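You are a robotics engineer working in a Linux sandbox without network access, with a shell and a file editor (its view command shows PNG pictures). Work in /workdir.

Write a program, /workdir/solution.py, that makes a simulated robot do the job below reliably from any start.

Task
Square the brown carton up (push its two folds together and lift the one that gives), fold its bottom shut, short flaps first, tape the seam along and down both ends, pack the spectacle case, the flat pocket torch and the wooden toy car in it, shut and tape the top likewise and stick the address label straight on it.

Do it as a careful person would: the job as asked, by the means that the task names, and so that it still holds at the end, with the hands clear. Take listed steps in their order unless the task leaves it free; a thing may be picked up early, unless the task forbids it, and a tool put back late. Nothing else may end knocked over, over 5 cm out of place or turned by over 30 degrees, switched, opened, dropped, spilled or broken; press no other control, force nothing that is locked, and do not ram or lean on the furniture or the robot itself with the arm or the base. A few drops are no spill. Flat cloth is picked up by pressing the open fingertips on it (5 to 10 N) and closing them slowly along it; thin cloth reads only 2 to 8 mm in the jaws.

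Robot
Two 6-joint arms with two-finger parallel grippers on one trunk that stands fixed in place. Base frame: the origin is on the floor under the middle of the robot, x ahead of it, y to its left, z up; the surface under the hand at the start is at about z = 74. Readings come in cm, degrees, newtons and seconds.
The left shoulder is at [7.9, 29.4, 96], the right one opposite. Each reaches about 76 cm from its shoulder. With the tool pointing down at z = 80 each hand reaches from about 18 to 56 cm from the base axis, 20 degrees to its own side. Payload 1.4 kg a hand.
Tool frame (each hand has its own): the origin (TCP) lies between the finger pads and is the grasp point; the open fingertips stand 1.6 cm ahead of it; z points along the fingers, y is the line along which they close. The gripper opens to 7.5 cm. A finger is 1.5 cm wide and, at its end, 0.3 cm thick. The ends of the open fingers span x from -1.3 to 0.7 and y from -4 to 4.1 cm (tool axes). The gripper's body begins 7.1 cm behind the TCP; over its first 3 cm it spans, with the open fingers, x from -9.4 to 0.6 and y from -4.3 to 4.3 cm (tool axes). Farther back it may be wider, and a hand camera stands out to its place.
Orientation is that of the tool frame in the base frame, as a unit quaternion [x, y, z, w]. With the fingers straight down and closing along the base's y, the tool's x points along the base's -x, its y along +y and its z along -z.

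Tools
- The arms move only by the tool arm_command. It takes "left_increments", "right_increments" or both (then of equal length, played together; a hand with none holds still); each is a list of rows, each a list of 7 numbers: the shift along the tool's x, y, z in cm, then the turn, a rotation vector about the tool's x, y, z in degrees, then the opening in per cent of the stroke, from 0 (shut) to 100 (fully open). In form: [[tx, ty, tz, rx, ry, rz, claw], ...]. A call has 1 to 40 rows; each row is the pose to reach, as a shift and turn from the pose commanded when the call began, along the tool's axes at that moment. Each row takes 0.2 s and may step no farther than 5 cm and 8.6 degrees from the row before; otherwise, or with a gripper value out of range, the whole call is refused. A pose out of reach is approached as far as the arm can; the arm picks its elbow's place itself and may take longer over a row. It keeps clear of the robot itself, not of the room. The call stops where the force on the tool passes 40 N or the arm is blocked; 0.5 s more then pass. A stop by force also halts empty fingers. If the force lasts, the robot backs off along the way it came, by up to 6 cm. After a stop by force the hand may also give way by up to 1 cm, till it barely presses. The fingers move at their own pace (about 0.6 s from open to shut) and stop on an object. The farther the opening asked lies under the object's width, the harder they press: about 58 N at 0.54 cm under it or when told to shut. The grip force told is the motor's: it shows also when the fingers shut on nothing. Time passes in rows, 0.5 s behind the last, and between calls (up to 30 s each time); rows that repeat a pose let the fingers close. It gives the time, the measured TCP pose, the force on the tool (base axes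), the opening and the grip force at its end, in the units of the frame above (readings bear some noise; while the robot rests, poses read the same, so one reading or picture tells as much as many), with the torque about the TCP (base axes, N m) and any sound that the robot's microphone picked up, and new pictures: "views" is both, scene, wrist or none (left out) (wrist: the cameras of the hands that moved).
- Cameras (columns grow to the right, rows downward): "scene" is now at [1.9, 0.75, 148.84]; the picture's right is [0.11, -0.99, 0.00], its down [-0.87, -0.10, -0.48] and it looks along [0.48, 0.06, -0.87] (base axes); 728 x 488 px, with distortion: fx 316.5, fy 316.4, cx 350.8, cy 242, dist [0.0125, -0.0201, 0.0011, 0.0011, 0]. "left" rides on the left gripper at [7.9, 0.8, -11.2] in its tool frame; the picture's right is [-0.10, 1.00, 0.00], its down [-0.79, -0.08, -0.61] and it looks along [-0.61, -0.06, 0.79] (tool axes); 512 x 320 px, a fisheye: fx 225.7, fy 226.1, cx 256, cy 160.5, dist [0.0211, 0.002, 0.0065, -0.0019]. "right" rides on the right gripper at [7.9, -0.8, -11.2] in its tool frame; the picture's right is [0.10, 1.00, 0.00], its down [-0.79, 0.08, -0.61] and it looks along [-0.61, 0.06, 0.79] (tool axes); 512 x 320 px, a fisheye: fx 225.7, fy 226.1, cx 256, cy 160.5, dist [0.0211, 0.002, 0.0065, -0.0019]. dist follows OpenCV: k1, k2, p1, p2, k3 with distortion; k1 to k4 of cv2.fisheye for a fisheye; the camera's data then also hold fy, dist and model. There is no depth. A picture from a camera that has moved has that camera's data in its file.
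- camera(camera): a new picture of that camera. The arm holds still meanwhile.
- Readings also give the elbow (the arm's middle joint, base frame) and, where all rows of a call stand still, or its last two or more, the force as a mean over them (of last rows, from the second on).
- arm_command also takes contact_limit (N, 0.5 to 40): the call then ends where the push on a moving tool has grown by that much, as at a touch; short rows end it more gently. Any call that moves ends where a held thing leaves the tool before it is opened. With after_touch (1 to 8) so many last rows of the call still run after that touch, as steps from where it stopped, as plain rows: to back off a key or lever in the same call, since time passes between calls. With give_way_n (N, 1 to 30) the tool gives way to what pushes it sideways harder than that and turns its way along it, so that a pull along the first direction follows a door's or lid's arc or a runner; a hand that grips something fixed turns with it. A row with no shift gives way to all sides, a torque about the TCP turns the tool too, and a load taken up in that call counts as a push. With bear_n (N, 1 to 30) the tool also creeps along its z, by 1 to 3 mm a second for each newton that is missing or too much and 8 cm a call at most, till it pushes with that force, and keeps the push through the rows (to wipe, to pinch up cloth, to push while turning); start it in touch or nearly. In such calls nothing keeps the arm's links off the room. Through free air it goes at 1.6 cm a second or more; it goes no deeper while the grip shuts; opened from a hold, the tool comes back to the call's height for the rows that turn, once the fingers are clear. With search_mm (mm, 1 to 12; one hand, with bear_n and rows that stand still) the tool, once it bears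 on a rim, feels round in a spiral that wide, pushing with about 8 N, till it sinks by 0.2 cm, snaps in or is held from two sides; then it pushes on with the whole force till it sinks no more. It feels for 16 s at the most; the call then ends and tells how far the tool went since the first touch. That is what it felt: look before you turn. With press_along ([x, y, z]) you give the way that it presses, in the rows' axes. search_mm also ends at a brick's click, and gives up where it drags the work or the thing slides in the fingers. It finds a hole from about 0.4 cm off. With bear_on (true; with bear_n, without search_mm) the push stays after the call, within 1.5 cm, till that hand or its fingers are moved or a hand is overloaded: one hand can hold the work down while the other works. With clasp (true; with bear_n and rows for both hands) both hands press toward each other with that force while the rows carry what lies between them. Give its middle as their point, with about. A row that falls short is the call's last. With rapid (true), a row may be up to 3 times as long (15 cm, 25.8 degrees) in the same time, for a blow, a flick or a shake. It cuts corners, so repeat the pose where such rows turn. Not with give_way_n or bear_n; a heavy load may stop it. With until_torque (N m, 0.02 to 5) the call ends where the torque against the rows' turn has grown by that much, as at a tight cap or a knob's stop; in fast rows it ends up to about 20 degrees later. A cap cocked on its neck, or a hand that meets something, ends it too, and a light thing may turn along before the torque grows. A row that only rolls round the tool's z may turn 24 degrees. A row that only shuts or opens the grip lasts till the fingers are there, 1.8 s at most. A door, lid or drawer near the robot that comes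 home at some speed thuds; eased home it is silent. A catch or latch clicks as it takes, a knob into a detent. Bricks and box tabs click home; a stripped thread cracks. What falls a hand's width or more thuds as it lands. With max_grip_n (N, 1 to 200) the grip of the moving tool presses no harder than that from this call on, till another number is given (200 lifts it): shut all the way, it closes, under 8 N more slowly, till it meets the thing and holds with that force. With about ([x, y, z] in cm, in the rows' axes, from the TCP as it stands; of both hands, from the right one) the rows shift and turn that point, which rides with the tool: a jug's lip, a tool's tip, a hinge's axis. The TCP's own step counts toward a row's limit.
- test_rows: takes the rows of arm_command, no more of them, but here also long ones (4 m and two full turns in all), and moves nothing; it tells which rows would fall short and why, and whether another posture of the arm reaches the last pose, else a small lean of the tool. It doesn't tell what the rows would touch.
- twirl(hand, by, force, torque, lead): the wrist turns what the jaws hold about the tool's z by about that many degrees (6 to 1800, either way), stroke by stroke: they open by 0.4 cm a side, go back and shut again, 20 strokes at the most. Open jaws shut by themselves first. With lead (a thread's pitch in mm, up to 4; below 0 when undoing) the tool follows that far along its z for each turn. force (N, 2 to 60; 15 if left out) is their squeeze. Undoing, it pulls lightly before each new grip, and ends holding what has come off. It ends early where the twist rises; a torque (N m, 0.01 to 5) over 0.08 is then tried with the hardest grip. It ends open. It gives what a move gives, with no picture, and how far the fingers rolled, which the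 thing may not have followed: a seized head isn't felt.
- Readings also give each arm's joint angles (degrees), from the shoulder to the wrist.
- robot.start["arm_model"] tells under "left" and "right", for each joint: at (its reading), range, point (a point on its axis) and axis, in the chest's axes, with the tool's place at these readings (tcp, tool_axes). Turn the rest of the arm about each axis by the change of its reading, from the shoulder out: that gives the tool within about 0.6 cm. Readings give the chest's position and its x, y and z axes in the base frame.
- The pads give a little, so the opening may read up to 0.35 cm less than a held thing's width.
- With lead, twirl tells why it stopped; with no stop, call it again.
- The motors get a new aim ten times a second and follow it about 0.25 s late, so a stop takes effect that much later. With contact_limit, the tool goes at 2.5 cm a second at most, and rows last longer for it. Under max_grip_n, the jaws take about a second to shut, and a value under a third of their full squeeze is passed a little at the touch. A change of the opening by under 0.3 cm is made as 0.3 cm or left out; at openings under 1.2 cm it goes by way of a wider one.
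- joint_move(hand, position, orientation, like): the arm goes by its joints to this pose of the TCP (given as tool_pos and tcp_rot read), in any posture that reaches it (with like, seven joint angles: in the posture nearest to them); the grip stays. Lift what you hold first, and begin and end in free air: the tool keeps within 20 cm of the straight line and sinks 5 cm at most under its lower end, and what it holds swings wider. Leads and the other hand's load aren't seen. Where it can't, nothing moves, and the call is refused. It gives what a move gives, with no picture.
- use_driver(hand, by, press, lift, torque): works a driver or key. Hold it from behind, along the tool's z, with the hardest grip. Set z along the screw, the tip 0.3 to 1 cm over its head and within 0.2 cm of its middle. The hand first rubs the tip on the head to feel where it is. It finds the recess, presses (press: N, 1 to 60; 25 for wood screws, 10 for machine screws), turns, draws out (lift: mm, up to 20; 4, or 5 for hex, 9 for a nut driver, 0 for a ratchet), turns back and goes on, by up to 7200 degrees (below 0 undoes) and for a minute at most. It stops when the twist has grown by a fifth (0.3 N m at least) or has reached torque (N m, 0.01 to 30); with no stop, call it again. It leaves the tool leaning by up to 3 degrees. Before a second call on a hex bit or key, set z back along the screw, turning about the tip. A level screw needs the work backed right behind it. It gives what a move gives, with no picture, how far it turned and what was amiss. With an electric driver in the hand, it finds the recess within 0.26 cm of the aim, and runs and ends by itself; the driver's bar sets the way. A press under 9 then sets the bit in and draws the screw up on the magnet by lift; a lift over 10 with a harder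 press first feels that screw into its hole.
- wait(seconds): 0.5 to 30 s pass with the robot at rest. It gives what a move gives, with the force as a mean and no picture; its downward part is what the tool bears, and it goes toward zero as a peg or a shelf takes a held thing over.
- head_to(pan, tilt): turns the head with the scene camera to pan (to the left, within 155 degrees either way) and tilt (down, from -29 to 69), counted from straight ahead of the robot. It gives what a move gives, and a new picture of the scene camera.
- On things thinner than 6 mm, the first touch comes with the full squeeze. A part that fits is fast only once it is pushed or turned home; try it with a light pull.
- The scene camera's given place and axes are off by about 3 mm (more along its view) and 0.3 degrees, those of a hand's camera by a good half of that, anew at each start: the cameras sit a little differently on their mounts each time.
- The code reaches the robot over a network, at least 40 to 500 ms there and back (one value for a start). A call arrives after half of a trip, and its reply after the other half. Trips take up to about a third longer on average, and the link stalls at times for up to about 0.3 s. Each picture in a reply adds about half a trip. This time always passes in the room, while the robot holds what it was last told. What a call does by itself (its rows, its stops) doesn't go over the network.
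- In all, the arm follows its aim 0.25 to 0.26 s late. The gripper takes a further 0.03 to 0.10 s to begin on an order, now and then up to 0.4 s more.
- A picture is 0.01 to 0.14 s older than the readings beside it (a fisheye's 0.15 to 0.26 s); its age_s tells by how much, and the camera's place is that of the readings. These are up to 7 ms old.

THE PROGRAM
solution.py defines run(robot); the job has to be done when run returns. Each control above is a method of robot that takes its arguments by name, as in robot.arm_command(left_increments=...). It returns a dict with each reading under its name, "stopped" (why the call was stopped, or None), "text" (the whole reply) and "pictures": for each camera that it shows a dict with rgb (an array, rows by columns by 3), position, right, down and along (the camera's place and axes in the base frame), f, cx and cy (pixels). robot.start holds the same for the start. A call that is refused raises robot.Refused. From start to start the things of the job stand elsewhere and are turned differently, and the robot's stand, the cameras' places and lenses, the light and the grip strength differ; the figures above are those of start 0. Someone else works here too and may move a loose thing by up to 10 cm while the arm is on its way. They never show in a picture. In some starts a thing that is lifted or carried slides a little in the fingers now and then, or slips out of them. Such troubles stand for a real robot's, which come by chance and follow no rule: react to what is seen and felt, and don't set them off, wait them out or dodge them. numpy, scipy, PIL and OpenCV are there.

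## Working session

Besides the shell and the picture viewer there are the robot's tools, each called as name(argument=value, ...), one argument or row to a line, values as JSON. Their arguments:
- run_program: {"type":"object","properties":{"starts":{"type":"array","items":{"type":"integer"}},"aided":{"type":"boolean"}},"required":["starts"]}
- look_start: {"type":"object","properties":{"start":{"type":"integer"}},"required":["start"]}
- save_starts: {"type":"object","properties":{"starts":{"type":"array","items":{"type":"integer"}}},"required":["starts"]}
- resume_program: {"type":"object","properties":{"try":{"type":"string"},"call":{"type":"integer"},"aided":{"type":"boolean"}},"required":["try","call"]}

Start 0 reads:
t: 0.0
left_tool_pos: [34.58, 19.36, 95.54]
left_tcp_rot: [0.002, 1.0, 0.003, 0.003]
left_ft_force: [0.1, -0.2, 0.3]
left_wrist_torque: [-0.02, -0.01, 0.01]
left_grip_width: 7.5
left_finger_force: 0.1
left_joint angles: [18.1, 16.3, 0.0, 91.4, 72.1, 90.4, 17.9]
left_elbow: [15.0, 27.07, 121.3]
right_tool_pos: [25.7, -9.23, 100.57]
right_tcp_rot: [-0.002, 1.0, 0.004, 0.001]
right_ft_force: [0.0, 0.6, -0.1]
right_wrist_torque: [0.01, 0.02, 0.01]
right_grip_width: 7.5
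right_finger_force: 0.0
right_joint angles: [40.6, 9.9, 0.0, 87.9, 81.7, 89.7, 40.4]
right_elbow: [10.99, -25.7, 121.98]
chest position: [-0.01, -0.0, 96.0]
chest axes: [[1.0, -0.0002, 0.0], [0.0002, 1.0, 0.0], [0.0, 0.0, 1.0]]
head pan, tilt: [6.6, 61.0]
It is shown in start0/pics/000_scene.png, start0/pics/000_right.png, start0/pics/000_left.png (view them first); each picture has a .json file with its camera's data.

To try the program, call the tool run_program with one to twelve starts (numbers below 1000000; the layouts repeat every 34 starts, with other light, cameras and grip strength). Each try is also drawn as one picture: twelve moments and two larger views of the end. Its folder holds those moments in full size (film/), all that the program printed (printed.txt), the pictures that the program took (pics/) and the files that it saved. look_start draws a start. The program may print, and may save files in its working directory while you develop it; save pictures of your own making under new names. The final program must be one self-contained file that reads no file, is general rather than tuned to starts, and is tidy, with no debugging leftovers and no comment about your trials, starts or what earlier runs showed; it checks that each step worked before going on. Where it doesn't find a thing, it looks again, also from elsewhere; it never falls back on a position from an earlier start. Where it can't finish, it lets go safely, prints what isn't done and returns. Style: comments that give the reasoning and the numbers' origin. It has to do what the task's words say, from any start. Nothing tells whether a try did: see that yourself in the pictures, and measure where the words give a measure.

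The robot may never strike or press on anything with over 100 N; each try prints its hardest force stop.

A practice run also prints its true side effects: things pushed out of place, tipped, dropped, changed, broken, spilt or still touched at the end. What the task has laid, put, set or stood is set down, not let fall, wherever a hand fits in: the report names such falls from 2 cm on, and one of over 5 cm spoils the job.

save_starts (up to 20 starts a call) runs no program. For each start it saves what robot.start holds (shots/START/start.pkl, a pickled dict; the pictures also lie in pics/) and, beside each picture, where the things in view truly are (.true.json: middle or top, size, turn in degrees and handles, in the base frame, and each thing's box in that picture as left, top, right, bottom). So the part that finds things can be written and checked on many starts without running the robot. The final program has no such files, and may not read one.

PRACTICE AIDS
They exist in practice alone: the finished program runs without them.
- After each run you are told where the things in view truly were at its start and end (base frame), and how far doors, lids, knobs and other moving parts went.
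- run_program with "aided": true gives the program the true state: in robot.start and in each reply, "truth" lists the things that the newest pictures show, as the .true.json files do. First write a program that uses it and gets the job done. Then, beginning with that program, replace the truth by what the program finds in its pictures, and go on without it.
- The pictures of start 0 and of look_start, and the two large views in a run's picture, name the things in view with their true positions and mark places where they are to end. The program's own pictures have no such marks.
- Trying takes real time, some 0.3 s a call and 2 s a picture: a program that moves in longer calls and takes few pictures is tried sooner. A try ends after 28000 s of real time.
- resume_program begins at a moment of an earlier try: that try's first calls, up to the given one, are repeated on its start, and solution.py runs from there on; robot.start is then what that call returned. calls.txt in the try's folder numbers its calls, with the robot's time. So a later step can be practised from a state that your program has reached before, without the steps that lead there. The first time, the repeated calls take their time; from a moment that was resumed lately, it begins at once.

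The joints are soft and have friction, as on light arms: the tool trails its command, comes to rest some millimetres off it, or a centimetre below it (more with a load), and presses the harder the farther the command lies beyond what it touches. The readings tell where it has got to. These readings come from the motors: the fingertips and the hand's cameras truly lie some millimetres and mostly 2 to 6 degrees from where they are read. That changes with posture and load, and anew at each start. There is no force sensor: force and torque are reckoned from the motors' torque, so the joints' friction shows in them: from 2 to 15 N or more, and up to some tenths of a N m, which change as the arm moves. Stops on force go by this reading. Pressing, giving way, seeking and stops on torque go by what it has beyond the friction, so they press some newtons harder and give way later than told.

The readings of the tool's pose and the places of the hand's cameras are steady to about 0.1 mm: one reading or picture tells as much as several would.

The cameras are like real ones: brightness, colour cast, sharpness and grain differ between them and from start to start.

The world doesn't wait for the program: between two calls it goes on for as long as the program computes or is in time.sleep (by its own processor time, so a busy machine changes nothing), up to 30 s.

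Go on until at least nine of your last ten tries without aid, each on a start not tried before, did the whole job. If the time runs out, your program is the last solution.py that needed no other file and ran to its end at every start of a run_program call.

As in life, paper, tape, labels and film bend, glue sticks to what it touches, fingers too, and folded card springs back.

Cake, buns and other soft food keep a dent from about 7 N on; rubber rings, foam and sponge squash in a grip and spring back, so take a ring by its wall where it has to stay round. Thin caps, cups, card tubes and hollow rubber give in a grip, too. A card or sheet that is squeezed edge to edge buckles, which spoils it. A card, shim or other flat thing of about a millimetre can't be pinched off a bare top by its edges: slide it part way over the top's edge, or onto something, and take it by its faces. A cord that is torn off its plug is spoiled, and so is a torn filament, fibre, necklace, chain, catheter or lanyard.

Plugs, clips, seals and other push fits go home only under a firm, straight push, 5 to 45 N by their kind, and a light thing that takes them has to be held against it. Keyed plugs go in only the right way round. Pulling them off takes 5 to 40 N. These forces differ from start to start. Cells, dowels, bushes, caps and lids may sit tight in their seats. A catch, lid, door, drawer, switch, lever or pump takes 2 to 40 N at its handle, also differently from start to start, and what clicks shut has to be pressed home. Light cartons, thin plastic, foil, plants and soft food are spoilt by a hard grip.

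```bash
cd /workdir; ls -laR . | head -50; nproc; free -g; python3 -c "import cv2, numpy, scipy; print(cv2.__version__, numpy.__version__, scipy.__version__)"; cat start0/pics/*.json
```

```text
.:
total 16
drwxr-xr-x  4 agent agent 4096 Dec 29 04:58 .
drwxr-xr-x 22 root  root  4096 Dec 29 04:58 ..
drwxr-xr-x  2 agent agent 4096 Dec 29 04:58 pics
drwxr-xr-x  3 agent agent 4096 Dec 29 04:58 start0

./pics:
total 8
drwxr-xr-x 2 agent agent 4096 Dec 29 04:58 .
drwxr-xr-x 4 agent agent 4096 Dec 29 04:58 ..

./start0:
total 12
drwxr-xr-x 3 agent agent 4096 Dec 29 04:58 .
drwxr-xr-x 4 agent agent 4096 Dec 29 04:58 ..
drwxr-xr-x 2 agent agent 4096 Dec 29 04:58 pics

./start0/pics:
total 988
drwxr-xr-x 2 agent agent   4096 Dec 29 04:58 .
drwxr-xr-x 3 agent agent   4096 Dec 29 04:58 ..
-rw-r--r-- 1 agent agent    270 Jan  1  1970 000_left.json
-rw-r--r-- 1 agent agent 238234 Jan  1  1970 000_left.png
-rw-r--r-- 1 agent agent    272 Jan  1  1970 000_right.json
-rw-r--r-- 1 agent agent 270707 Jan  1  1970 000_right.png
-rw-r--r-- 1 agent agent    270 Jan  1  1970 000_scene.json
-rw-r--r-- 1 agent agent 472985 Jan  1  1970 000_scene.png
2
               total        used        free      shared  buff/cache   available
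Mem:               3           0           3           0           0           3
Swap:              0           0           0
4.12.0 2.3.5 1.16.1
{"position": [26.63, 20.1, 106.79], "right": [0.1013, 0.9948, 0.0062], "down": [0.7819, -0.0835, 0.6177], "along": [0.615, -0.0577, -0.7864], "f": 225.7, "cx": 256.0, "cy": 160.5, "fy": 226.1, "dist": [0.0211, 0.002, 0.0065, -0.0019], "model": "fisheye", "age_s": 0.223}{"position": [17.76, -10.06, 111.81], "right": [-0.1012, 0.9948, 0.0087], "down": [0.7837, 0.0744, 0.6166], "along": [0.6127, 0.0693, -0.7872], "f": 225.7, "cx": 256.0, "cy": 160.5, "fy": 226.1, "dist": [0.0211, 0.002, 0.0065, -0.0019], "model": "fisheye", "age_s": 0.228}{"position": [1.9, 0.75, 148.84], "right": [0.1142, -0.9935, 0.0], "down": [-0.869, -0.0999, -0.4846], "along": [0.4814, 0.0553, -0.8747], "f": 316.5, "cx": 350.8, "cy": 242.0, "fy": 316.4, "dist": [0.0125, -0.0201, 0.0011, 0.0011, 0], "model": "radial", "age_s": 0.049}
```

View /workdir/start0/pics/000_scene.png

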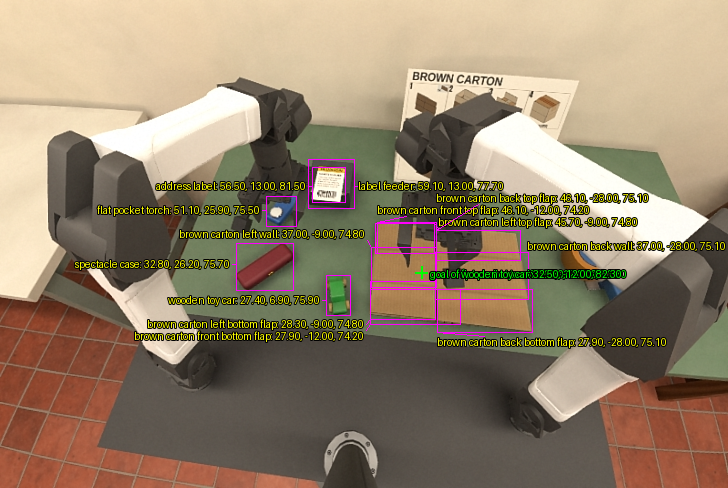

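View /workdir/start0/pics/000_left.png

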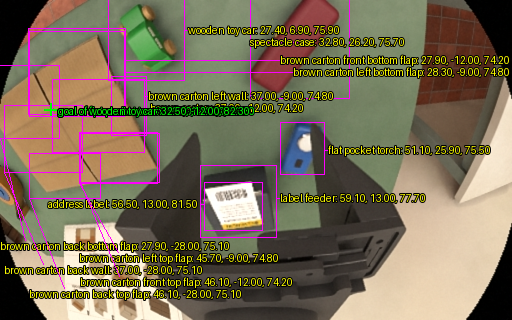

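View /workdir/start0/pics/000_right.png

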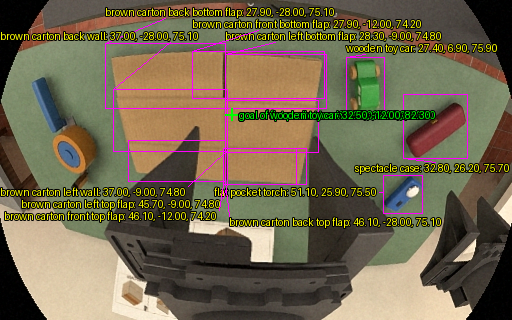

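save_starts(
  starts=[0,1,2,3,4,5,6,7,8,9,10,11,12,13,14,15,16,17,18,19],
)

```text
shots/0: start.pkl, pics/000_scene.true.json, pics/000_right.true.json, pics/000_left.true.json
shots/1: start.pkl, pics/000_scene.true.json, pics/000_right.true.json, pics/000_left.true.json
shots/2: start.pkl, pics/000_scene.true.json, pics/000_right.true.json, pics/000_left.true.json
shots/3: start.pkl, pics/000_scene.true.json, pics/000_right.true.json, pics/000_left.true.json
shots/4: start.pkl, pics/000_scene.true.json, pics/000_right.true.json, pics/000_left.true.json
shots/5: start.pkl, pics/000_scene.true.json, pics/000_right.true.json, pics/000_left.true.json
shots/6: start.pkl, pics/000_scene.true.json, pics/000_right.true.json, pics/000_left.true.json
shots/7: start.pkl, pics/000_scene.true.json, pics/000_right.true.json, pics/000_left.true.json
shots/8: start.pkl, pics/000_scene.true.json, pics/000_right.true.json, pics/000_left.true.json
shots/9: start.pkl, pics/000_scene.true.json, pics/000_right.true.json, pics/000_left.true.json
shots/10: start.pkl, pics/000_scene.true.json, pics/000_right.true.json, pics/000_left.true.json
shots/11: start.pkl, pics/000_scene.true.json, pics/000_right.true.json, pics/000_left.true.json
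shots/12: start.pkl, pics/000_scene.true.json, pics/000_right.true.json, pics/000_left.true.json
shots/13: start.pkl, pics/000_scene.true.json, pics/000_right.true.json, pics/000_left.true.json
shots/14: start.pkl, pics/000_scene.true.json, pics/000_right.true.json, pics/000_left.true.json
shots/15: start.pkl, pics/000_scene.true.json, pics/000_right.true.json, pics/000_left.true.json
shots/16: start.pkl, pics/000_scene.true.json, pics/000_right.true.json, pics/000_left.true.json
shots/17: start.pkl, pics/000_scene.true.json, pics/000_right.true.json, pics/000_left.true.json
shots/18: start.pkl, pics/000_scene.true.json, pics/000_right.true.json, pics/000_left.true.json
shots/19: start.pkl, pics/000_scene.true.json, pics/000_right.true.json, pics/000_left.true.json
```

look_start(
  start=1,
)

```text
t: 0.0
left_tool_pos: [35.08, 18.35, 95.58]
left_tcp_rot: [0.003, 1.0, 0.001, 0.003]
left_ft_force: [-0.4, 0.2, 0.6]
left_wrist_torque: [0.0, -0.02, 0.01]
left_grip_width: 7.5
left_finger_force: 0.0
left_joint angles: [19.3, 18.0, 0.0, 89.2, 72.6, 90.2, 19.0]
left_elbow: [15.6, 26.6, 121.1]
right_tool_pos: [35.25, -17.78, 95.58]
right_tcp_rot: [-0.003, 1.0, 0.004, 0.002]
right_ft_force: [-0.6, -0.9, 0.2]
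right_wrist_torque: [0.05, 0.02, 0.04]
right_grip_width: 7.5
right_finger_force: 0.1
right_joint angles: [19.9, 18.8, 0.0, 88.0, 72.9, 89.7, 19.5]
right_elbow: [15.89, -26.39, 121.0]
chest position: [0.0, 0.02, 96.01]
chest axes: [[1.0, -0.0002, 0.0], [0.0002, 1.0, 0.0], [0.0, 0.0, 1.0]]
head pan, tilt: [-5.3, 59.6]
pictures: runs/002_start1/pics/000_scene.png, runs/002_start1/pics/000_right.png, runs/002_start1/pics/000_left.png
```

```bash
cd /workdir; ls shots/0 shots/0/pics; cat shots/0/pics/000_scene.true.json; echo; cat shots/0/pics/000_right.true.json; python3 -c "
import pickle
d=pickle.load(open('shots/0/start.pkl','rb'))
for k,v in d.items():
    if k=='pictures':
        for c,p in v.items(): print(c,{a:(b if a!='rgb' else b.shape) for a,b in p.items()})
    else: print(k,':',v)
"
```

```text
shots/0:
pics
start.pkl

shots/0/pics:
000_left.json
000_left.png
000_left.true.json
000_right.json
000_right.png
000_right.true.json
000_scene.json
000_scene.png
000_scene.true.json
{"time_s": 0.0, "things": [{"name": "brown carton", "centre": [37.0, -12.0, 74.2], "size": [22.0, 10.1, 0.4], "yaw": -90.0, "tilt": 0, "foot_top_z": [74.0, 74.3]}, {"name": "spectacle case", "centre": [32.8, 26.2, 75.7], "size": [14.8, 5.2, 3.4], "yaw": -44.0, "tilt": 0, "foot_top_z": [74.0, 77.4], "box": [236, 243, 293, 290]}, {"name": "brown carton inside", "top": [32.5, -12.0, 82.3], "size": [20.8, 14.8], "yaw": -90.0}, {"name": "flat pocket torch", "centre": [51.1, 25.9, 75.5], "size": [10.0, 5.0, 3.0], "yaw": 157.0, "tilt": 0, "foot_top_z": [74.0, 77.0], "box": [266, 196, 296, 226]}, {"name": "wooden toy car", "centre": [27.4, 6.9, 75.9], "size": [9.6, 4.9, 3.8], "yaw": -165.0, "tilt": 0, "foot_top_z": [74.0, 77.8], "box": [326, 275, 350, 315]}, {"name": "address label", "centre": [56.5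, 13.0, 81.5], "size": [7.6, 11.4, 0.0], "yaw": -90.0, "tilt": 0, "foot_top_z": [81.4, 81.6], "box": [312, 167, 345, 202]}, {"name": "brown carton left bottom flap", "centre": [28.3, -9.0, 74.8], "handles": [[25.0, -11.6, 74.9]], "moves": "turns", "axis": [0.0, -1.0, 0.03], "pivot": [32.3, -9.0, 74.8], "now": 0.0, "shut_open": [90.0, 0.0], "box": [370, 281, 435, 319]}, {"name": "brown carton front bottom flap", "centre": [27.9, -12.0, 74.2], "handles": [[24.6, -8.4, 74.2]], "moves": "turns", "axis": [0.0, 1.0, 0.0], "pivot": [31.9, -12.0, 74.2], "now": 0.0, "shut_open": [90.0, 0.0], "box": [370, 289, 460, 324]}, {"name": "brown carton left wall", "centre": [37.0, -9.0, 74.8], "moves": "turns", "axis": [-1.0, 0.0, 0.0], "pivot": [37.0, -17.0, 74.9], "now": 2.0, "shut_open": [90.0, 0.0], "box": [371, 247, 436, 287]}, {"name": "brown carton back bottom flap", "centre": [27.9, -28.0, 75.1], "handles": [[24.6, -31.6, 75.1]], "moves": "turns", "axis": [0.0, -1.0, 0.0], "pivot": [31.9, -28.0, 75.1], "now": 0.0, "shut_open": [90.0, 0.0], "box": [437, 289, 532, 332]}, {"name": "label feeder", "centre": [59.1, 13.0, 77.7], "size": [12.0, 11.8, 7.5], "yaw": -90.0, "tilt": 0, "foot_top_z": [74.0, 81.5], "box": [308, 159, 354, 208]}, {"name": "brown carton left top flap", "centre": [45.7, -9.0, 74.8], "handles": [[49.0, -9.0, 74.8]], "moves": "turns", "axis": [0.0, 1.0, -0.03], "pivot": [41.7, -9.0, 74.8], "now": 0.0, "shut_open": [90.0, 0.0], "box": [375, 223, 434, 253]}, {"name": "brown carton back wall", "centre": [37.0, -28.0, 75.1], "moves": "turns", "axis": [-1.0, 0.0, 0.0], "pivot": [37.0, -39.0, 74.9], "now": 178.0, "shut_open": [90.0, 0.0], "box": [435, 252, 528, 299]}, {"name": "brown carton front top flap", "centre": [46.1, -12.0, 74.2], "handles": [[49.4, -12.0, 74.2]], "moves":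 "turns", "axis": [0.0, -1.0, 0.0], "pivot": [42.1, -12.0, 74.2], "now": 0.0, "shut_open": [90.0, 0.0], "box": [377, 222, 436, 253]}, {"name": "brown carton back top flap", "centre": [46.1, -28.0, 75.1], "handles": [[49.4, -28.0, 75.1]], "moves": "turns", "axis": [0.0, 1.0, 0.0], "pivot": [42.1, -28.0, 75.1], "now": 0.0, "shut_open": [90.0, 0.0], "box": [436, 230, 520, 260]}]}
{"time_s": 0.0, "things": [{"name": "brown carton", "centre": [37.0, -12.0, 74.2], "size": [22.0, 10.1, 0.4], "yaw": -90.0, "tilt": 0, "foot_top_z": [74.0, 74.3]}, {"name": "spectacle case", "centre": [32.8, 26.2, 75.7], "size": [14.8, 5.2, 3.4], "yaw": -44.0, "tilt": 0, "foot_top_z": [74.0, 77.4], "box": [403, 94, 467, 158]}, {"name": "brown carton inside", "top": [32.5, -12.0, 82.3], "size": [20.8, 14.8], "yaw": -90.0}, {"name": "flat pocket torch", "centre": [51.1, 25.9, 75.5], "size": [10.0, 5.0, 3.0], "yaw": 157.0, "tilt": 0, "foot_top_z": [74.0, 77.0], "box": [383, 175, 422, 213]}, {"name": "wooden toy car", "centre": [27.4, 6.9, 75.9], "size": [9.6, 4.9, 3.8], "yaw": -165.0, "tilt": 0, "foot_top_z": [74.0, 77.8], "box": [346, 57, 384, 118]}, {"name": "address label", "centre": [56.5, 13.0, 81.5], "size": [7.6, 11.4, 0.0], "yaw": -90.0, "tilt": 0, "foot_top_z": [81.4, 81.6]}, {"name": "brown carton left bottom flap", "centre": [28.3, -9.0, 74.8], "handles": [[25.0, -11.6, 74.9]], "moves": "turns", "axis": [0.0, -1.0, 0.03], "pivot": [32.3, -9.0, 74.8], "now": 0.0, "shut_open": [90.0, 0.0], "box": [225, 54, 326, 108]}, {"name": "brown carton front bottom flap", "centre": [27.9, -12.0, 74.2], "handles": [[24.6, -8.4, 74.2]], "moves": "turns", "axis": [0.0, 1.0, 0.0], "pivot": [31.9, -12.0, 74.2], "now": 0.0, "shut_open": [90.0, 0.0], "box": [192, 51, 324, 98]}, {"name": "brown carton left wall",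 "centre": [37.0, -9.0, 74.8], "moves": "turns", "axis": [-1.0, 0.0, 0.0], "pivot": [37.0, -17.0, 74.9], "now": 2.0, "shut_open": [90.0, 0.0], "box": [225, 100, 318, 152]}, {"name": "brown carton back bottom flap", "centre": [27.9, -28.0, 75.1], "handles": [[24.6, -31.6, 75.1]], "moves": "turns", "axis": [0.0, -1.0, 0.0], "pivot": [31.9, -28.0, 75.1], "now": 0.0, "shut_open": [90.0, 0.0], "box": [105, 43, 225, 108]}, {"name": "label feeder", "centre": [59.1, 13.0, 77.7], "size": [12.0, 11.8, 7.5], "yaw": -90.0, "tilt": 0, "foot_top_z": [74.0, 81.5]}, {"name": "brown carton left top flap", "centre": [45.7, -9.0, 74.8], "handles": [[49.0, -9.0, 74.8]], "moves": "turns", "axis": [0.0, 1.0, -0.03], "pivot": [41.7, -9.0, 74.8], "now": 0.0, "shut_open": [90.0, 0.0], "box": [227, 148, 306, 184]}, {"name": "brown carton back wall", "centre": [37.0, -28.0, 75.1], "moves": "turns", "axis": [-1.0, 0.0, 0.0], "pivot": [37.0, -39.0, 74.9], "now": 178.0, "shut_open": [90.0, 0.0], "box": [113, 89, 227, 151]}, {"name": "brown carton front top flap", "centre": [46.1, -12.0, 74.2], "handles": [[49.4, -12.0, 74.2]], "moves": "turns", "axis": [0.0, -1.0, 0.0], "pivot": [42.1, -12.0, 74.2], "now": 0.0, "shut_open": [90.0, 0.0], "box": [223, 148, 296, 184]}, {"name": "brown carton back top flap", "centre": [46.1, -28.0, 75.1], "handles": [[49.4, -28.0, 75.1]], "moves": "turns", "axis": [0.0, 1.0, 0.0], "pivot": [42.1, -28.0, 75.1], "now": 0.0, "shut_open": [90.0, 0.0], "box": [128, 140, 225, 181]}]}stopped : None
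text : t: 0.0
left_tool_pos: [34.58, 19.36, 95.54]
left_tcp_rot: [0.002, 1.0, 0.003, 0.003]
left_ft_force: [0.1, -0.2, 0.3]
left_wrist_torque: [-0.02, -0.01, 0.01]
left_grip_width: 7.5
left_finger_force: 0.1
left_joint angles: [18.1, 16.3, 0.0, 91.4, 72.1, 90.4, 17.9]
left_elbow: [15.0, 27.07, 121.3]
right_tool_pos: [25.7, -9.23, 100.57]
right_tcp_rot: [-0.002, 1.0, 0.004, 0.001]
right_ft_force: [0.0, 0.6, -0.1]
right_wrist_torque: [0.01, 0.02, 0.01]
right_grip_width: 7.5
right_finger_force: 0.0
right_joint angles: [40.6, 9.9, 0.0, 87.9, 81.7, 89.7, 40.4]
right_elbow: [10.99, -25.7, 121.98]
chest position: [-0.01, -0.0, 96.0]
chest axes: [[1.0, -0.0002, 0.0], [0.0002, 1.0, 0.0], [0.0, 0.0, 1.0]]
head pan, tilt: [6.6, 61.0]
t : 0.0
left_tool_pos : [34.58, 19.36, 95.54]
left_tcp_rot : [0.002, 1.0, 0.003, 0.003]
left_ft_force : [0.1, -0.2, 0.3]
left_wrist_torque : [-0.02, -0.01, 0.01]
left_grip_width : 7.5
left_finger_force : 0.1
left_joint angles : [18.1, 16.3, 0.0, 91.4, 72.1, 90.4, 17.9]
left_elbow : [15.0, 27.07, 121.3]
right_tool_pos : [25.7, -9.23, 100.57]
right_tcp_rot : [-0.002, 1.0, 0.004, 0.001]
right_ft_force : [0.0, 0.6, -0.1]
right_wrist_torque : [0.01, 0.02, 0.01]
right_grip_width : 7.5
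right_finger_force : 0.0
right_joint angles : [40.6, 9.9, 0.0, 87.9, 81.7, 89.7, 40.4]
right_elbow : [10.99, -25.7, 121.98]
chest position : [-0.01, -0.0, 96.0]
chest axes : [[1.0, -0.0002, 0.0], [0.0002, 1.0, 0.0], [0.0, 0.0, 1.0]]
head pan, tilt : [6.6, 61.0]
scene {'position': array([  1.9 ,   0.75, 148.84]), 'right': array([ 0.1142, -0.9935,  0.    ]), 'down': array([-0.869 , -0.0999, -0.4846]), 'along': array([ 0.4814,  0.0553, -0.8747]), 'f': 316.5, 'cx': 350.8, 'cy': 242.0, 'fy': 316.4, 'dist': array([ 0.0125, -0.0201,  0.0011,  0.0011,  0.    ]), 'model': 'radial', 'age_s': 0.049, 'rgb': (488, 728, 3)}
right {'position': array([ 17.76, -10.06, 111.81]), 'right': array([-0.1012,  0.9948,  0.0087]), 'down': array([0.7837, 0.0744, 0.6166]), 'along': array([ 0.6127,  0.0693, -0.7872]), 'f': 225.7, 'cx': 256.0, 'cy': 160.5, 'fy': 226.1, 'dist': array([ 0.0211,  0.002 ,  0.0065, -0.0019]), 'model': 'fisheye', 'age_s': 0.228, 'rgb': (320, 512, 3)}
left {'position': array([ 26.63,  20.1 , 106.79]), 'right': array([0.1013, 0.9948, 0.0062]), 'down': array([ 0.7819, -0.0835,  0.6177]), 'along': array([ 0.615 , -0.0577, -0.7864]), 'f': 225.7, 'cx': 256.0, 'cy': 160.5, 'fy': 226.1, 'dist': array([ 0.0211,  0.002 ,  0.0065, -0.0019]), 'model': 'fisheye', 'age_s': 0.223, 'rgb': (320, 512, 3)}
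arm_model : {'left': {'at': [18.08, 16.32, 0.0, 91.38, 72.13, 90.38, 17.85], 'range': [[-148.0, 173.0], [-88.0, 118.0], [0.0, 0.0], [2.0, 175.0], [-88.0, 88.0], [2.0, 178.0], [-118.0, 118.0]], 'point': [[6.0, 30.0, -4.09], [7.9, 29.38, 0.0], [7.9, 29.38, 0.0], [14.95, 27.08, 25.34], [38.87, 19.27, 23.6], [42.65, 18.04, 16.22], [38.91, 19.28, 12.67]], 'axis': [[0.0, 0.0, -1.0], [0.3103, 0.9506, 0.0], [0.0, 0.0, 0.0], [0.3103, 0.9506, 0.0], [0.3103, 0.9506, 0.0], [0.9506, -0.3103, 0.0029], [-0.0048, -0.0054, 1.0]], 'slides': [False, False, False, False, False, False, False], 'tcp': [34.57, 19.37, -0.45], 'tool_axes': [[-1.0, 0.004, -0.0048], [0.0039, 1.0, 0.0054], [0.0048, 0.0054, -1.0]]}, 'right': {'at': [40.59, 9.93, 0.0, 87.9, 81.74, 89.69, 40.36], 'range': [[-148.0, 173.0], [-88.0, 118.0], [0.0, 0.0], [2.0, 175.0], [-88.0, 88.0], [2.0, 178.0], [-118.0, 118.0]], 'point': [[6.0, -30.0, -4.09], [7.52, -28.7, 0.0], [7.52, -28.7, 0.0], [10.97, -25.74, 26.0], [30.02, -9.41, 28.61], [33.07, -6.81, 21.24], [30.08, -9.34, 17.68]], 'axis': [[0.0, 0.0, 1.0], [-0.6507, 0.7593, 0.0], [0.0, 0.0, 0.0], [-0.6507, 0.7593, 0.0], [-0.6507, 0.7593, 0.0], [-0.7593, -0.6507, -0.0076], [0.0023, 0.009, -1.0]], 'slides': [False, False, False, False, False, False, False], 'tcp': [25.71, -9.24, 4.57], 'tool_axes': [[-1.0, -0.0041, -0.0023], [-0.0041, 1.0, 0.009], [0.0023, 0.009, -1.0]]}}
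```

View /workdir/shots/0/pics/000_scene.png

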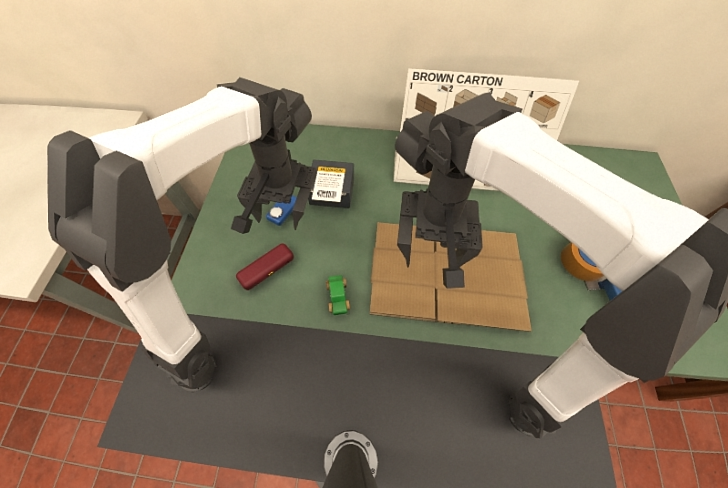

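View /workdir/runs/002_start1/pics/000_scene.png

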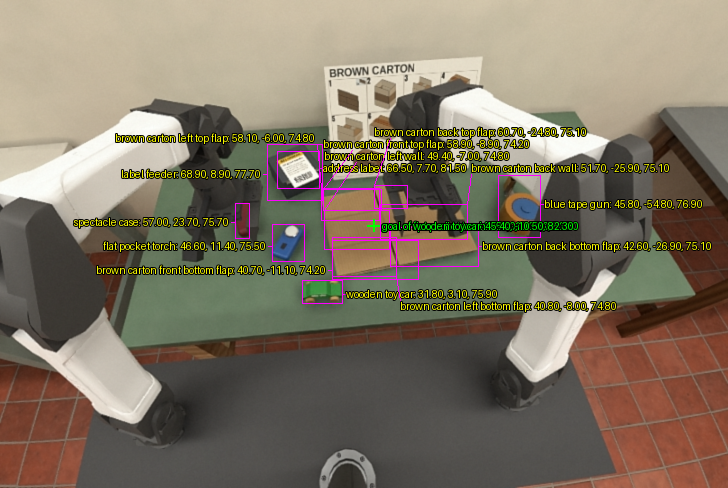

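save_starts(
  starts=[20,21,22,23,24,25,26,27,28,29,30,31,32,33,34,35,36,37,38,39],
)

```text
shots/20: start.pkl, pics/000_scene.true.json, pics/000_right.true.json, pics/000_left.true.json
shots/21: start.pkl, pics/000_scene.true.json, pics/000_right.true.json, pics/000_left.true.json
shots/22: start.pkl, pics/000_scene.true.json, pics/000_right.true.json, pics/000_left.true.json
shots/23: start.pkl, pics/000_scene.true.json, pics/000_right.true.json, pics/000_left.true.json
shots/24: start.pkl, pics/000_scene.true.json, pics/000_right.true.json, pics/000_left.true.json
shots/25: start.pkl, pics/000_scene.true.json, pics/000_right.true.json, pics/000_left.true.json
shots/26: start.pkl, pics/000_scene.true.json, pics/000_right.true.json, pics/000_left.true.json
shots/27: start.pkl, pics/000_scene.true.json, pics/000_right.true.json, pics/000_left.true.json
shots/28: start.pkl, pics/000_scene.true.json, pics/000_right.true.json, pics/000_left.true.json
shots/29: start.pkl, pics/000_scene.true.json, pics/000_right.true.json, pics/000_left.true.json
shots/30: start.pkl, pics/000_scene.true.json, pics/000_right.true.json, pics/000_left.true.json
shots/31: start.pkl, pics/000_scene.true.json, pics/000_right.true.json, pics/000_left.true.json
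shots/32: start.pkl, pics/000_scene.true.json, pics/000_right.true.json, pics/000_left.true.json
shots/33: start.pkl, pics/000_scene.true.json, pics/000_right.true.json, pics/000_left.true.json
shots/34: start.pkl, pics/000_scene.true.json, pics/000_right.true.json, pics/000_left.true.json
shots/35: start.pkl, pics/000_scene.true.json, pics/000_right.true.json, pics/000_left.true.json
shots/36: start.pkl, pics/000_scene.true.json, pics/000_right.true.json, pics/000_left.true.json
shots/37: start.pkl, pics/000_scene.true.json, pics/000_right.true.json, pics/000_left.true.json
shots/38: start.pkl, pics/000_scene.true.json, pics/000_right.true.json, pics/000_left.true.json
shots/39: start.pkl, pics/000_scene.true.json, pics/000_right.true.json, pics/000_left.true.json
```

```bash
cd /workdir; mkdir -p tools view; cat > tools/summ.py <<'E'
import json,glob,pickle
import numpy as np
for s in range(40):
    th={}
    for f in glob.glob(f'shots/{s}/pics/*.true.json'):
        for t in json.load(open(f))['things']: th[t['name']]=t
    d=pickle.load(open(f'shots/{s}/start.pkl','rb'))
    o=f'{s:2d} '
    for n in th:
        t=th[n]
        if 'flap' in n or 'wall' in n or 'inside' in n or 'address' in n: continue
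        o+=f"| {n[:14]} {t['centre'][0]:.0f},{t['centre'][1]:.0f} {t['yaw']:.0f} "
    print(o)
E
python3 tools/summ.py; python3 - <<'E'
import json,glob,collections
S=collections.defaultdict(set)
for f in glob.glob('/workdir/shots/*/pics/*.true.json'):
    for t in json.load(open(f))['things']:
        if 'size' in t: S[t['name']].add((tuple(t['size']),tuple(t.get('foot_top_z',()))))
for k in S: print(k,S[k])
E
```

```text
 0 | brown carton 37,-12 -90 | spectacle case 33,26 -44 | flat pocket to 51,26 157 | wooden toy car 27,7 -165 | label feeder 59,13 -90 
 1 | brown carton 50,-10 -83 | spectacle case 57,24 -165 | flat pocket to 47,11 -27 | wooden toy car 32,3 -92 | label feeder 69,9 -64 | blue tape gun 46,-55 24 
 2 | spectacle case 51,20 174 | flat pocket to 39,2 166 | wooden toy car 28,9 -93 | label feeder 55,5 -94 | blue tape gun 42,-53 12 
 3 | brown carton 47,-17 -90 | spectacle case 42,19 -20 | flat pocket to 54,9 -91 | wooden toy car 31,7 86 
 4 | brown carton 38,-21 -88 | spectacle case 51,26 169 | flat pocket to 45,6 157 | wooden toy car 28,3 78 | blue tape gun 44,-55 24 
 5 | brown carton 52,-17 -87 | spectacle case 55,6 -89 | flat pocket to 75,-3 169 | wooden toy car 42,3 164 
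 6 | brown carton 36,-18 -95 | spectacle case 40,21 163 | flat pocket to 40,9 -33 | wooden toy car 29,5 79 | label feeder 61,-6 -94 
 7 | brown carton 47,-14 -60 | spectacle case 51,24 -100 | flat pocket to 49,7 129 | wooden toy car 40,26 18 
 8 | brown carton 52,-17 -90 | spectacle case 46,25 23 | flat pocket to 55,-2 -163 | wooden toy car 50,13 -11 
 9 | brown carton 35,-10 -88 | spectacle case 28,28 161 | flat pocket to 48,21 55 | wooden toy car 35,13 -26 | label feeder 62,12 -82 
10 | brown carton 53,-20 -112 | spectacle case 47,33 -164 | flat pocket to 56,18 -25 | wooden toy car 51,1 16 
11 | brown carton 53,-19 -109 | spectacle case 58,24 -140 | flat pocket to 57,3 -132 | wooden toy car 42,4 -7 
12 | brown carton 34,-13 -73 | spectacle case 32,22 146 | flat pocket to 47,6 14 | wooden toy car 46,18 98 | carton leaflet 64,-30 -89 
13 | brown carton 52,-23 -87 | spectacle case 40,17 -148 | flat pocket to 54,-3 120 | wooden toy car 39,3 25 | label feeder 69,3 -90 
14 | brown carton 50,-13 -97 | spectacle case 51,36 123 | flat pocket to 54,11 149 | wooden toy car 42,20 -150 
15 | brown carton 41,-23 -110 | spectacle case 40,19 -177 | flat pocket to 44,1 -75 | wooden toy car 33,2 -12 
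16 | brown carton 55,-23 -103 | spectacle case 54,18 -160 | flat pocket to 60,0 -79 | wooden toy car 47,-2 -172 
17 | brown carton 39,-14 -73 | spectacle case 38,26 -132 | flat pocket to 45,8 57 | wooden toy car 31,5 -76 | label feeder 56,24 -127 | blue tape gun 43,-53 10 
18 | spectacle case 55,18 170 | flat pocket to 51,6 97 | wooden toy car 38,16 63 
19 | brown carton 42,-10 -64 | spectacle case 47,40 26 | flat pocket to 45,9 -173 | wooden toy car 47,21 9 | label feeder 66,17 -112 
20 | brown carton 47,-11 -68 | spectacle case 44,33 171 | flat pocket to 54,11 144 | wooden toy car 40,12 93 
21 | spectacle case 28,23 -72 | flat pocket to 41,9 -150 | wooden toy car 40,27 -158 | label feeder 59,20 -95 
22 | brown carton 35,-27 -87 | spectacle case 49,11 88 | flat pocket to 44,-4 -33 | wooden toy car 30,5 115 | label feeder 63,-10 -64 
23 | brown carton 40,-28 -85 | spectacle case 59,22 -54 | flat pocket to 47,-4 73 | wooden toy car 51,9 -3 
24 | brown carton 52,-17 -90 | spectacle case 56,24 -130 | flat pocket to 56,1 -152 | wooden toy car 38,13 51 
25 | brown carton 32,-30 -73 | spectacle case 38,12 -37 | flat pocket to 44,-4 131 | wooden toy car 32,-7 -13 | carton leaflet 68,-37 -107 
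26 | brown carton 45,-24 -75 | spectacle case 56,12 -25 | flat pocket to 50,-3 -111 | wooden toy car 38,-2 149 
27 | brown carton 46,-16 -84 | spectacle case 42,20 -117 | flat pocket to 47,4 -55 | wooden toy car 63,19 -47 
28 | brown carton 36,-9 -83 | spectacle case 39,27 -150 | flat pocket to 53,23 75 | wooden toy car 35,11 -112 | label feeder 54,8 -79 
29 | brown carton 42,-16 -70 | spectacle case 45,27 -104 | flat pocket to 43,5 172 | wooden toy car 31,10 170 
30 | brown carton 37,-23 -97 | spectacle case 37,24 76 | flat pocket to 44,6 52 | wooden toy car 25,6 -63 | blue tape gun 40,-62 10 
31 | brown carton 39,-13 -83 | spectacle case 28,12 70 | flat pocket to 41,9 -23 | wooden toy car 27,30 135 | label feeder 56,14 -109 
32 | brown carton 52,-23 -88 | spectacle case 48,3 -125 | flat pocket to 71,-21 137 | wooden toy car 36,-2 99 
33 | brown carton 34,-20 -84 | spectacle case 33,27 -47 | flat pocket to 35,7 -49 | wooden toy car 46,1 109 | carton leaflet 71,-21 -95 | blue tape gun 44,-55 -8 
34 | brown carton 37,-12 -90 | spectacle case 33,26 -44 | flat pocket to 51,26 157 | wooden toy car 27,7 -165 | label feeder 59,13 -90 
35 | brown carton 50,-10 -83 | spectacle case 57,24 -165 | flat pocket to 47,11 -27 | wooden toy car 32,3 -92 
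36 | spectacle case 51,20 174 | flat pocket to 39,2 166 | wooden toy car 28,9 -93 | label feeder 55,5 -94 | blue tape gun 42,-53 12 
37 | brown carton 47,-17 -90 | spectacle case 42,19 -20 | flat pocket to 54,9 -91 | wooden toy car 31,7 86 | label feeder 69,8 -90 
38 | brown carton 38,-21 -88 | spectacle case 51,26 169 | flat pocket to 45,6 157 | wooden toy car 28,3 78 | label feeder 61,5 -118 
39 | spectacle case 55,6 -89 | flat pocket to 75,-3 169 | wooden toy car 42,3 164 
brown carton {((22.0, 10.1, 0.4), (74.0, 74.3))}
spectacle case {((14.8, 5.2, 3.4), (74.0, 77.4))}
brown carton inside {((20.8, 14.8), ())}
flat pocket torch {((10.0, 5.0, 3.0), (74.0, 77.0))}
wooden toy car {((9.6, 4.9, 3.8), (74.0, 77.8))}
address label {((7.6, 11.4, 0.0), (81.4, 81.6))}
carton leaflet {((42.0, 19.3, 26.5), (74.0, 100.5))}
blue tape gun {((30.7, 12.5, 5.8), (74.0, 79.8))}
label feeder {((12.0, 11.8, 7.5), (74.0, 81.5))}
```

```bash
cd /workdir; cat > tools/mont.py <<'E'
import sys,cv2,numpy as np
def mont(files,out,cols=3,scale=1.0,crop=None,labels=None):
    ims=[]
    for i,f in enumerate(files):
        im=cv2.imread(f) if isinstance(f,str) else f
        if crop: im=im[crop[1]:crop[3],crop[0]:crop[2]]
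        im=cv2.resize(im,None,fx=scale,fy=scale,interpolation=cv2.INTER_AREA if scale<1 else cv2.INTER_CUBIC)
        lab=labels[i] if labels else (f[-22:] if isinstance(f,str) else str(i))
        im=im.copy()
        cv2.putText(im,lab,(3,12),0,0.4,(0,0,0),3);cv2.putText(im,lab,(3,12),0,0.4,(0,255,255),1)
        ims.append(im)
    h=max(i.shape[0] for i in ims);w=max(i.shape[1] for i in ims)
    rows=(len(ims)+cols-1)//cols
    M=np.zeros((rows*h,cols*w,3),np.uint8)
    for i,im in enumerate(ims):
        M[(i//cols)*h:(i//cols)*h+im.shape[0],(i%cols)*w:(i%cols)*w+im.shape[1]]=im
    cv2.imwrite(out,M)
if __name__=='__main__':
    import argparse
    p=argparse.ArgumentParser();p.add_argument('out');p.add_argument('files',nargs='+');p.add_argument('-c',type=int,default=3);p.add_argument('-s',type=float,default=1);p.add_argument('--crop',type=int,nargs=4)
    a=p.parse_args();mont(a.files,a.out,a.c,a.s,a.crop)
E
python3 tools/mont.py view/m.png $(for i in 2 3 5 7 10 12 15 19 22 25 32 33; do echo shots/$i/pics/000_scene.png; done) -c 3 -s 0.75
```

```text
(no output)
```

View /workdir/view/m.png

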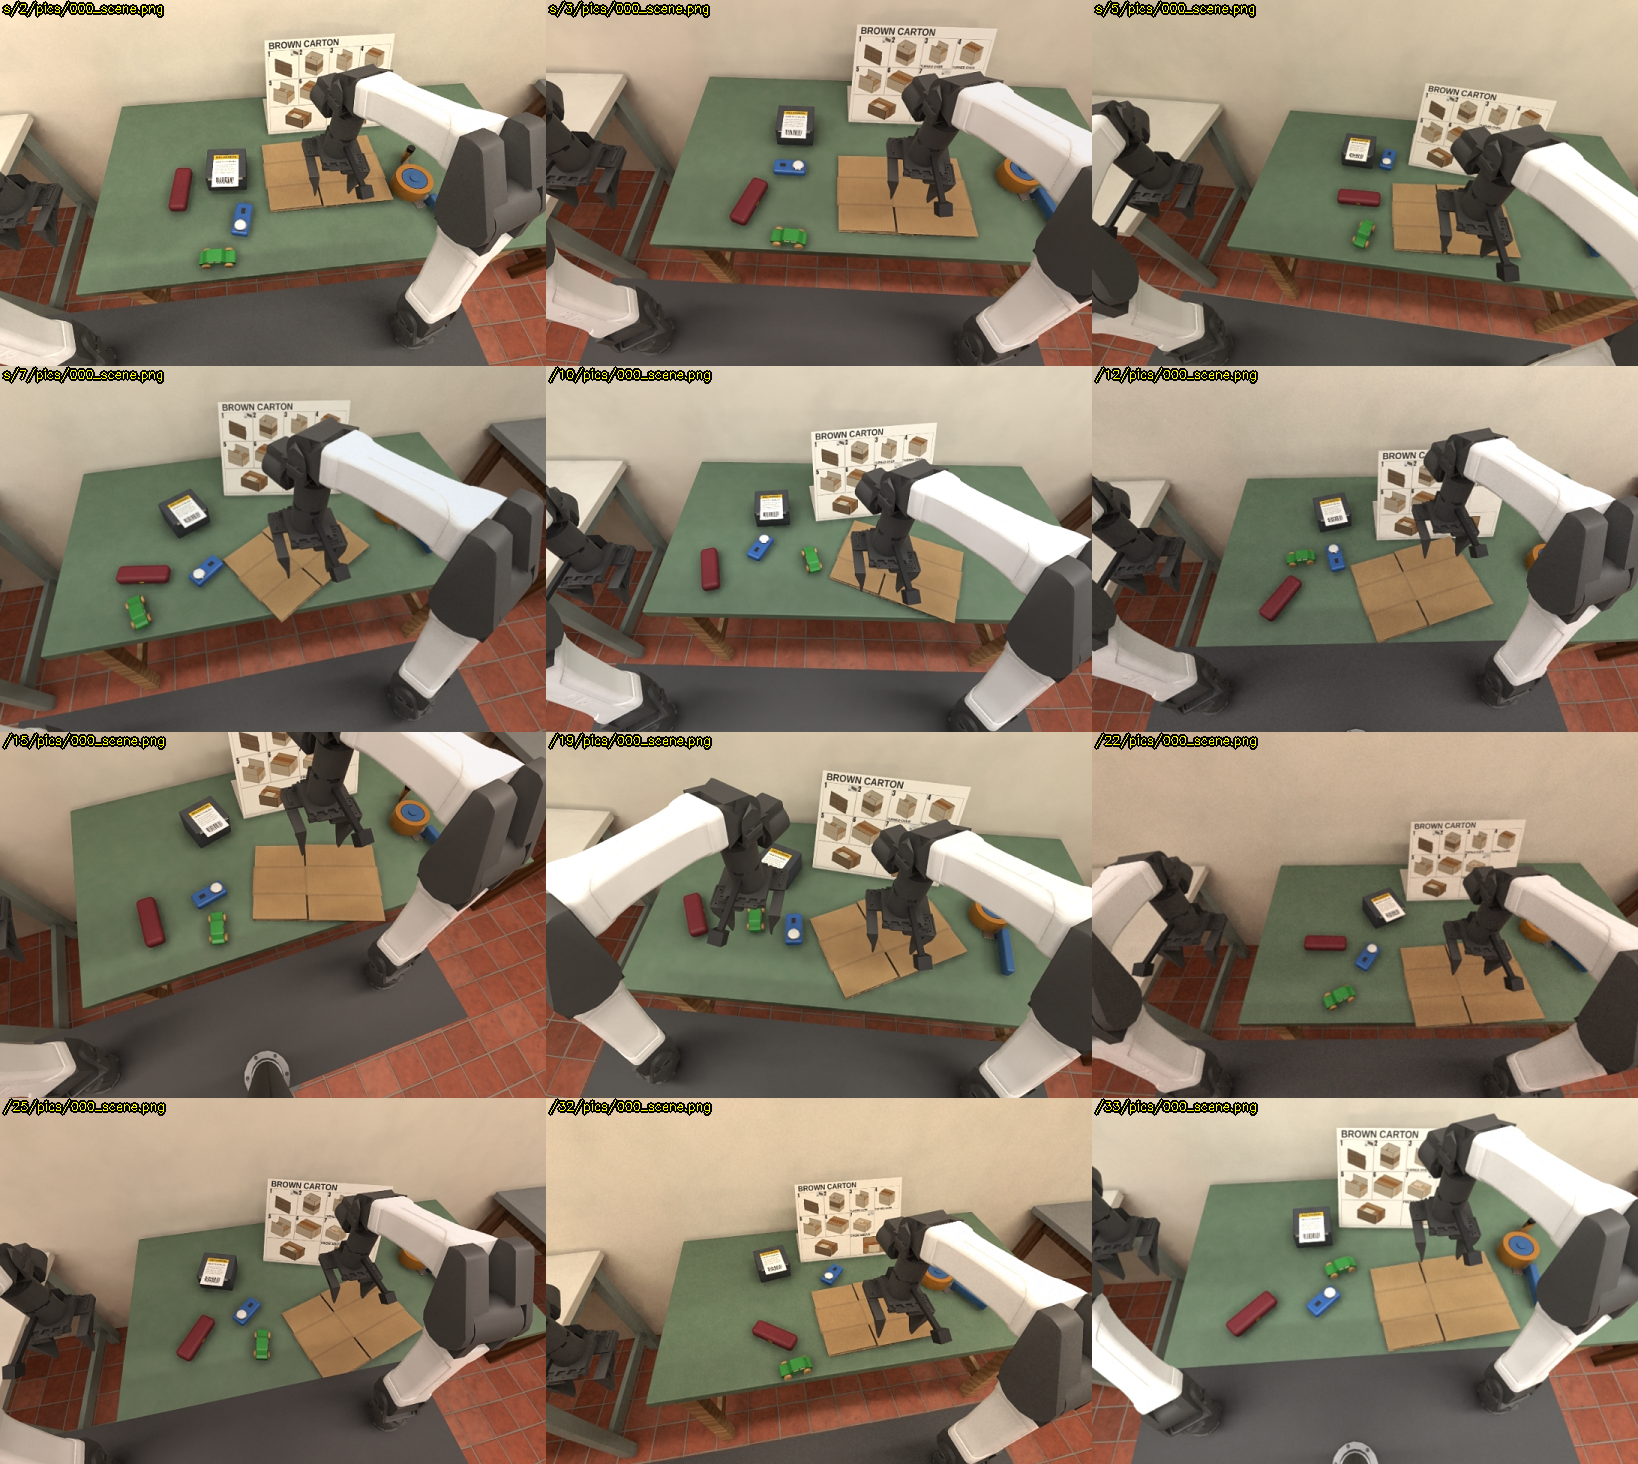

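```bash
cd /workdir; mkdir -p src; cat > src/base0.py <<'E'
import numpy as np, cv2, pickle, json, time, os, sys
from scipy.spatial.transform import Rotation as Rot, Slerp
np.set_printoptions(precision=2, suppress=True, linewidth=160)
def unit(v):
    v=np.asarray(v,float); return v/np.linalg.norm(v)
def frame(z,y=None,x=None):
    z=unit(z)
    if y is not None:
        y=np.asarray(y,float); y=unit(y-z*(y@z)); x=np.cross(y,z)
    else:
        x=np.asarray(x,float); x=unit(x-z*(x@z)); y=np.cross(z,x)
    return np.column_stack([x,y,z])
def rot(axis,deg): return Rot.from_rotvec(unit(axis)*np.radians(deg)).as_matrix()
def ang(A,B): return np.degrees(Rot.from_matrix(A.T@B).magnitude())
DOWN=frame([0,0,-1],y=[0,1,0])
class Bot:
    def __init__(s,robot):
        s.r=robot; s.last=robot.start
        s.cmd={h:s.pose(h) for h in('left','right')}
        s.claw={h:min(100,s.last[h+'_grip_width']/7.5*100) for h in('left','right')}
    def pose(s,h):
        return np.array(s.last[h+'_tool_pos'],float),Rot.from_quat(s.last[h+'_tcp_rot']).as_matrix()
    def jm(s,h,p,R,**k):
        s.last=s.r.joint_move(hand=h,position=[float(v) for v in p],orientation=[float(v) for v in Rot.from_matrix(R).as_quat()],**k)
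        s.cmd[h]=(np.array(p,float),R); return s.last
    def rows(s,h,p,R,claw,n):
        p0,R0=s.cmd[h]; rv=Rot.from_matrix(R0.T@R).as_rotvec(degrees=True); d=R0.T@(p-p0)
        return [[*(d*i/n),*(rv*i/n),claw] for i in range(1,n+1)]
    def go(s,h,p=None,R=None,claw=None,step=3,turn=7,hold=0,**k):
        p0,R0=s.cmd[h]; p=p0 if p is None else np.array(p,float); R=R0 if R is None else R
        if claw is not None: s.claw[h]=claw
        n=max(1,int(np.ceil(max(np.linalg.norm(p-p0)/step,ang(R0,R)/turn))))
        rows=s.rows(h,p,R,s.claw[h],n); rows+=[rows[-1]]*hold
        s.last=s.r.arm_command(**{h+'_increments':[[float(v) for v in r] for r in rows]},**k)
        s.cmd[h]=(p,R)
        pm,Rm=s.pose(h)
        print(h,'go',p,'err',pm-p,'%.1f'%ang(Rm,R),'F',s.last[h+'_ft_force'],'w',s.last[h+'_grip_width'],s.last['stopped'])
        return s.last
E
cat > src/e1.py <<'E'
def run(robot):
    b=Bot(robot)
    print([m for m in dir(robot) if not m.startswith('_')], os.getcwd())
    b.go('left',[25,40,105]); print(b.last['text'])
    b.go('right',[25,-45,110],rot([0,0,1],-20)@DOWN)
    r=robot.head_to(pan=-10,tilt=50); print(r['text']); print(r.get('truth'))
    r=robot.head_to(pan=-40,tilt=55)
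    # tape gun from above
    b.go('right',[44,-55,92],rot([0,0,1],-20)@DOWN,views='both')
    b.go('right',[48,-55,86],rot([0,0,1],-20)@DOWN,views='wrist')
    b.go('right',[44,-55,100],DOWN)
    R=rot([0,0,1],-60)@rot([0,1,0],-30)@DOWN
    b.go('right',[42,-42,88],R,views='wrist')
    b.go('right',[44,-35,105],DOWN)
    R=rot([0,1,0],-55)@DOWN
    b.go('right',[55,-22,103],R,views='wrist')
    b.go('right',[60,-15,100],R,views='wrist')
    b.go('right',[60,-28,100],R,views='wrist')
    b.go('right',[35,-40,105],DOWN)
    b.go('left',[55,10,95],rot([0,1,0],-15)@DOWN,views='wrist')
    b.go('left',[60,12,88],rot([0,1,0],-35)@DOWN,views='wrist')
    b.go('left',[45,30,100],DOWN)
E
cat src/base0.py src/e1.py > solution.py
```

```text
(no output)
```

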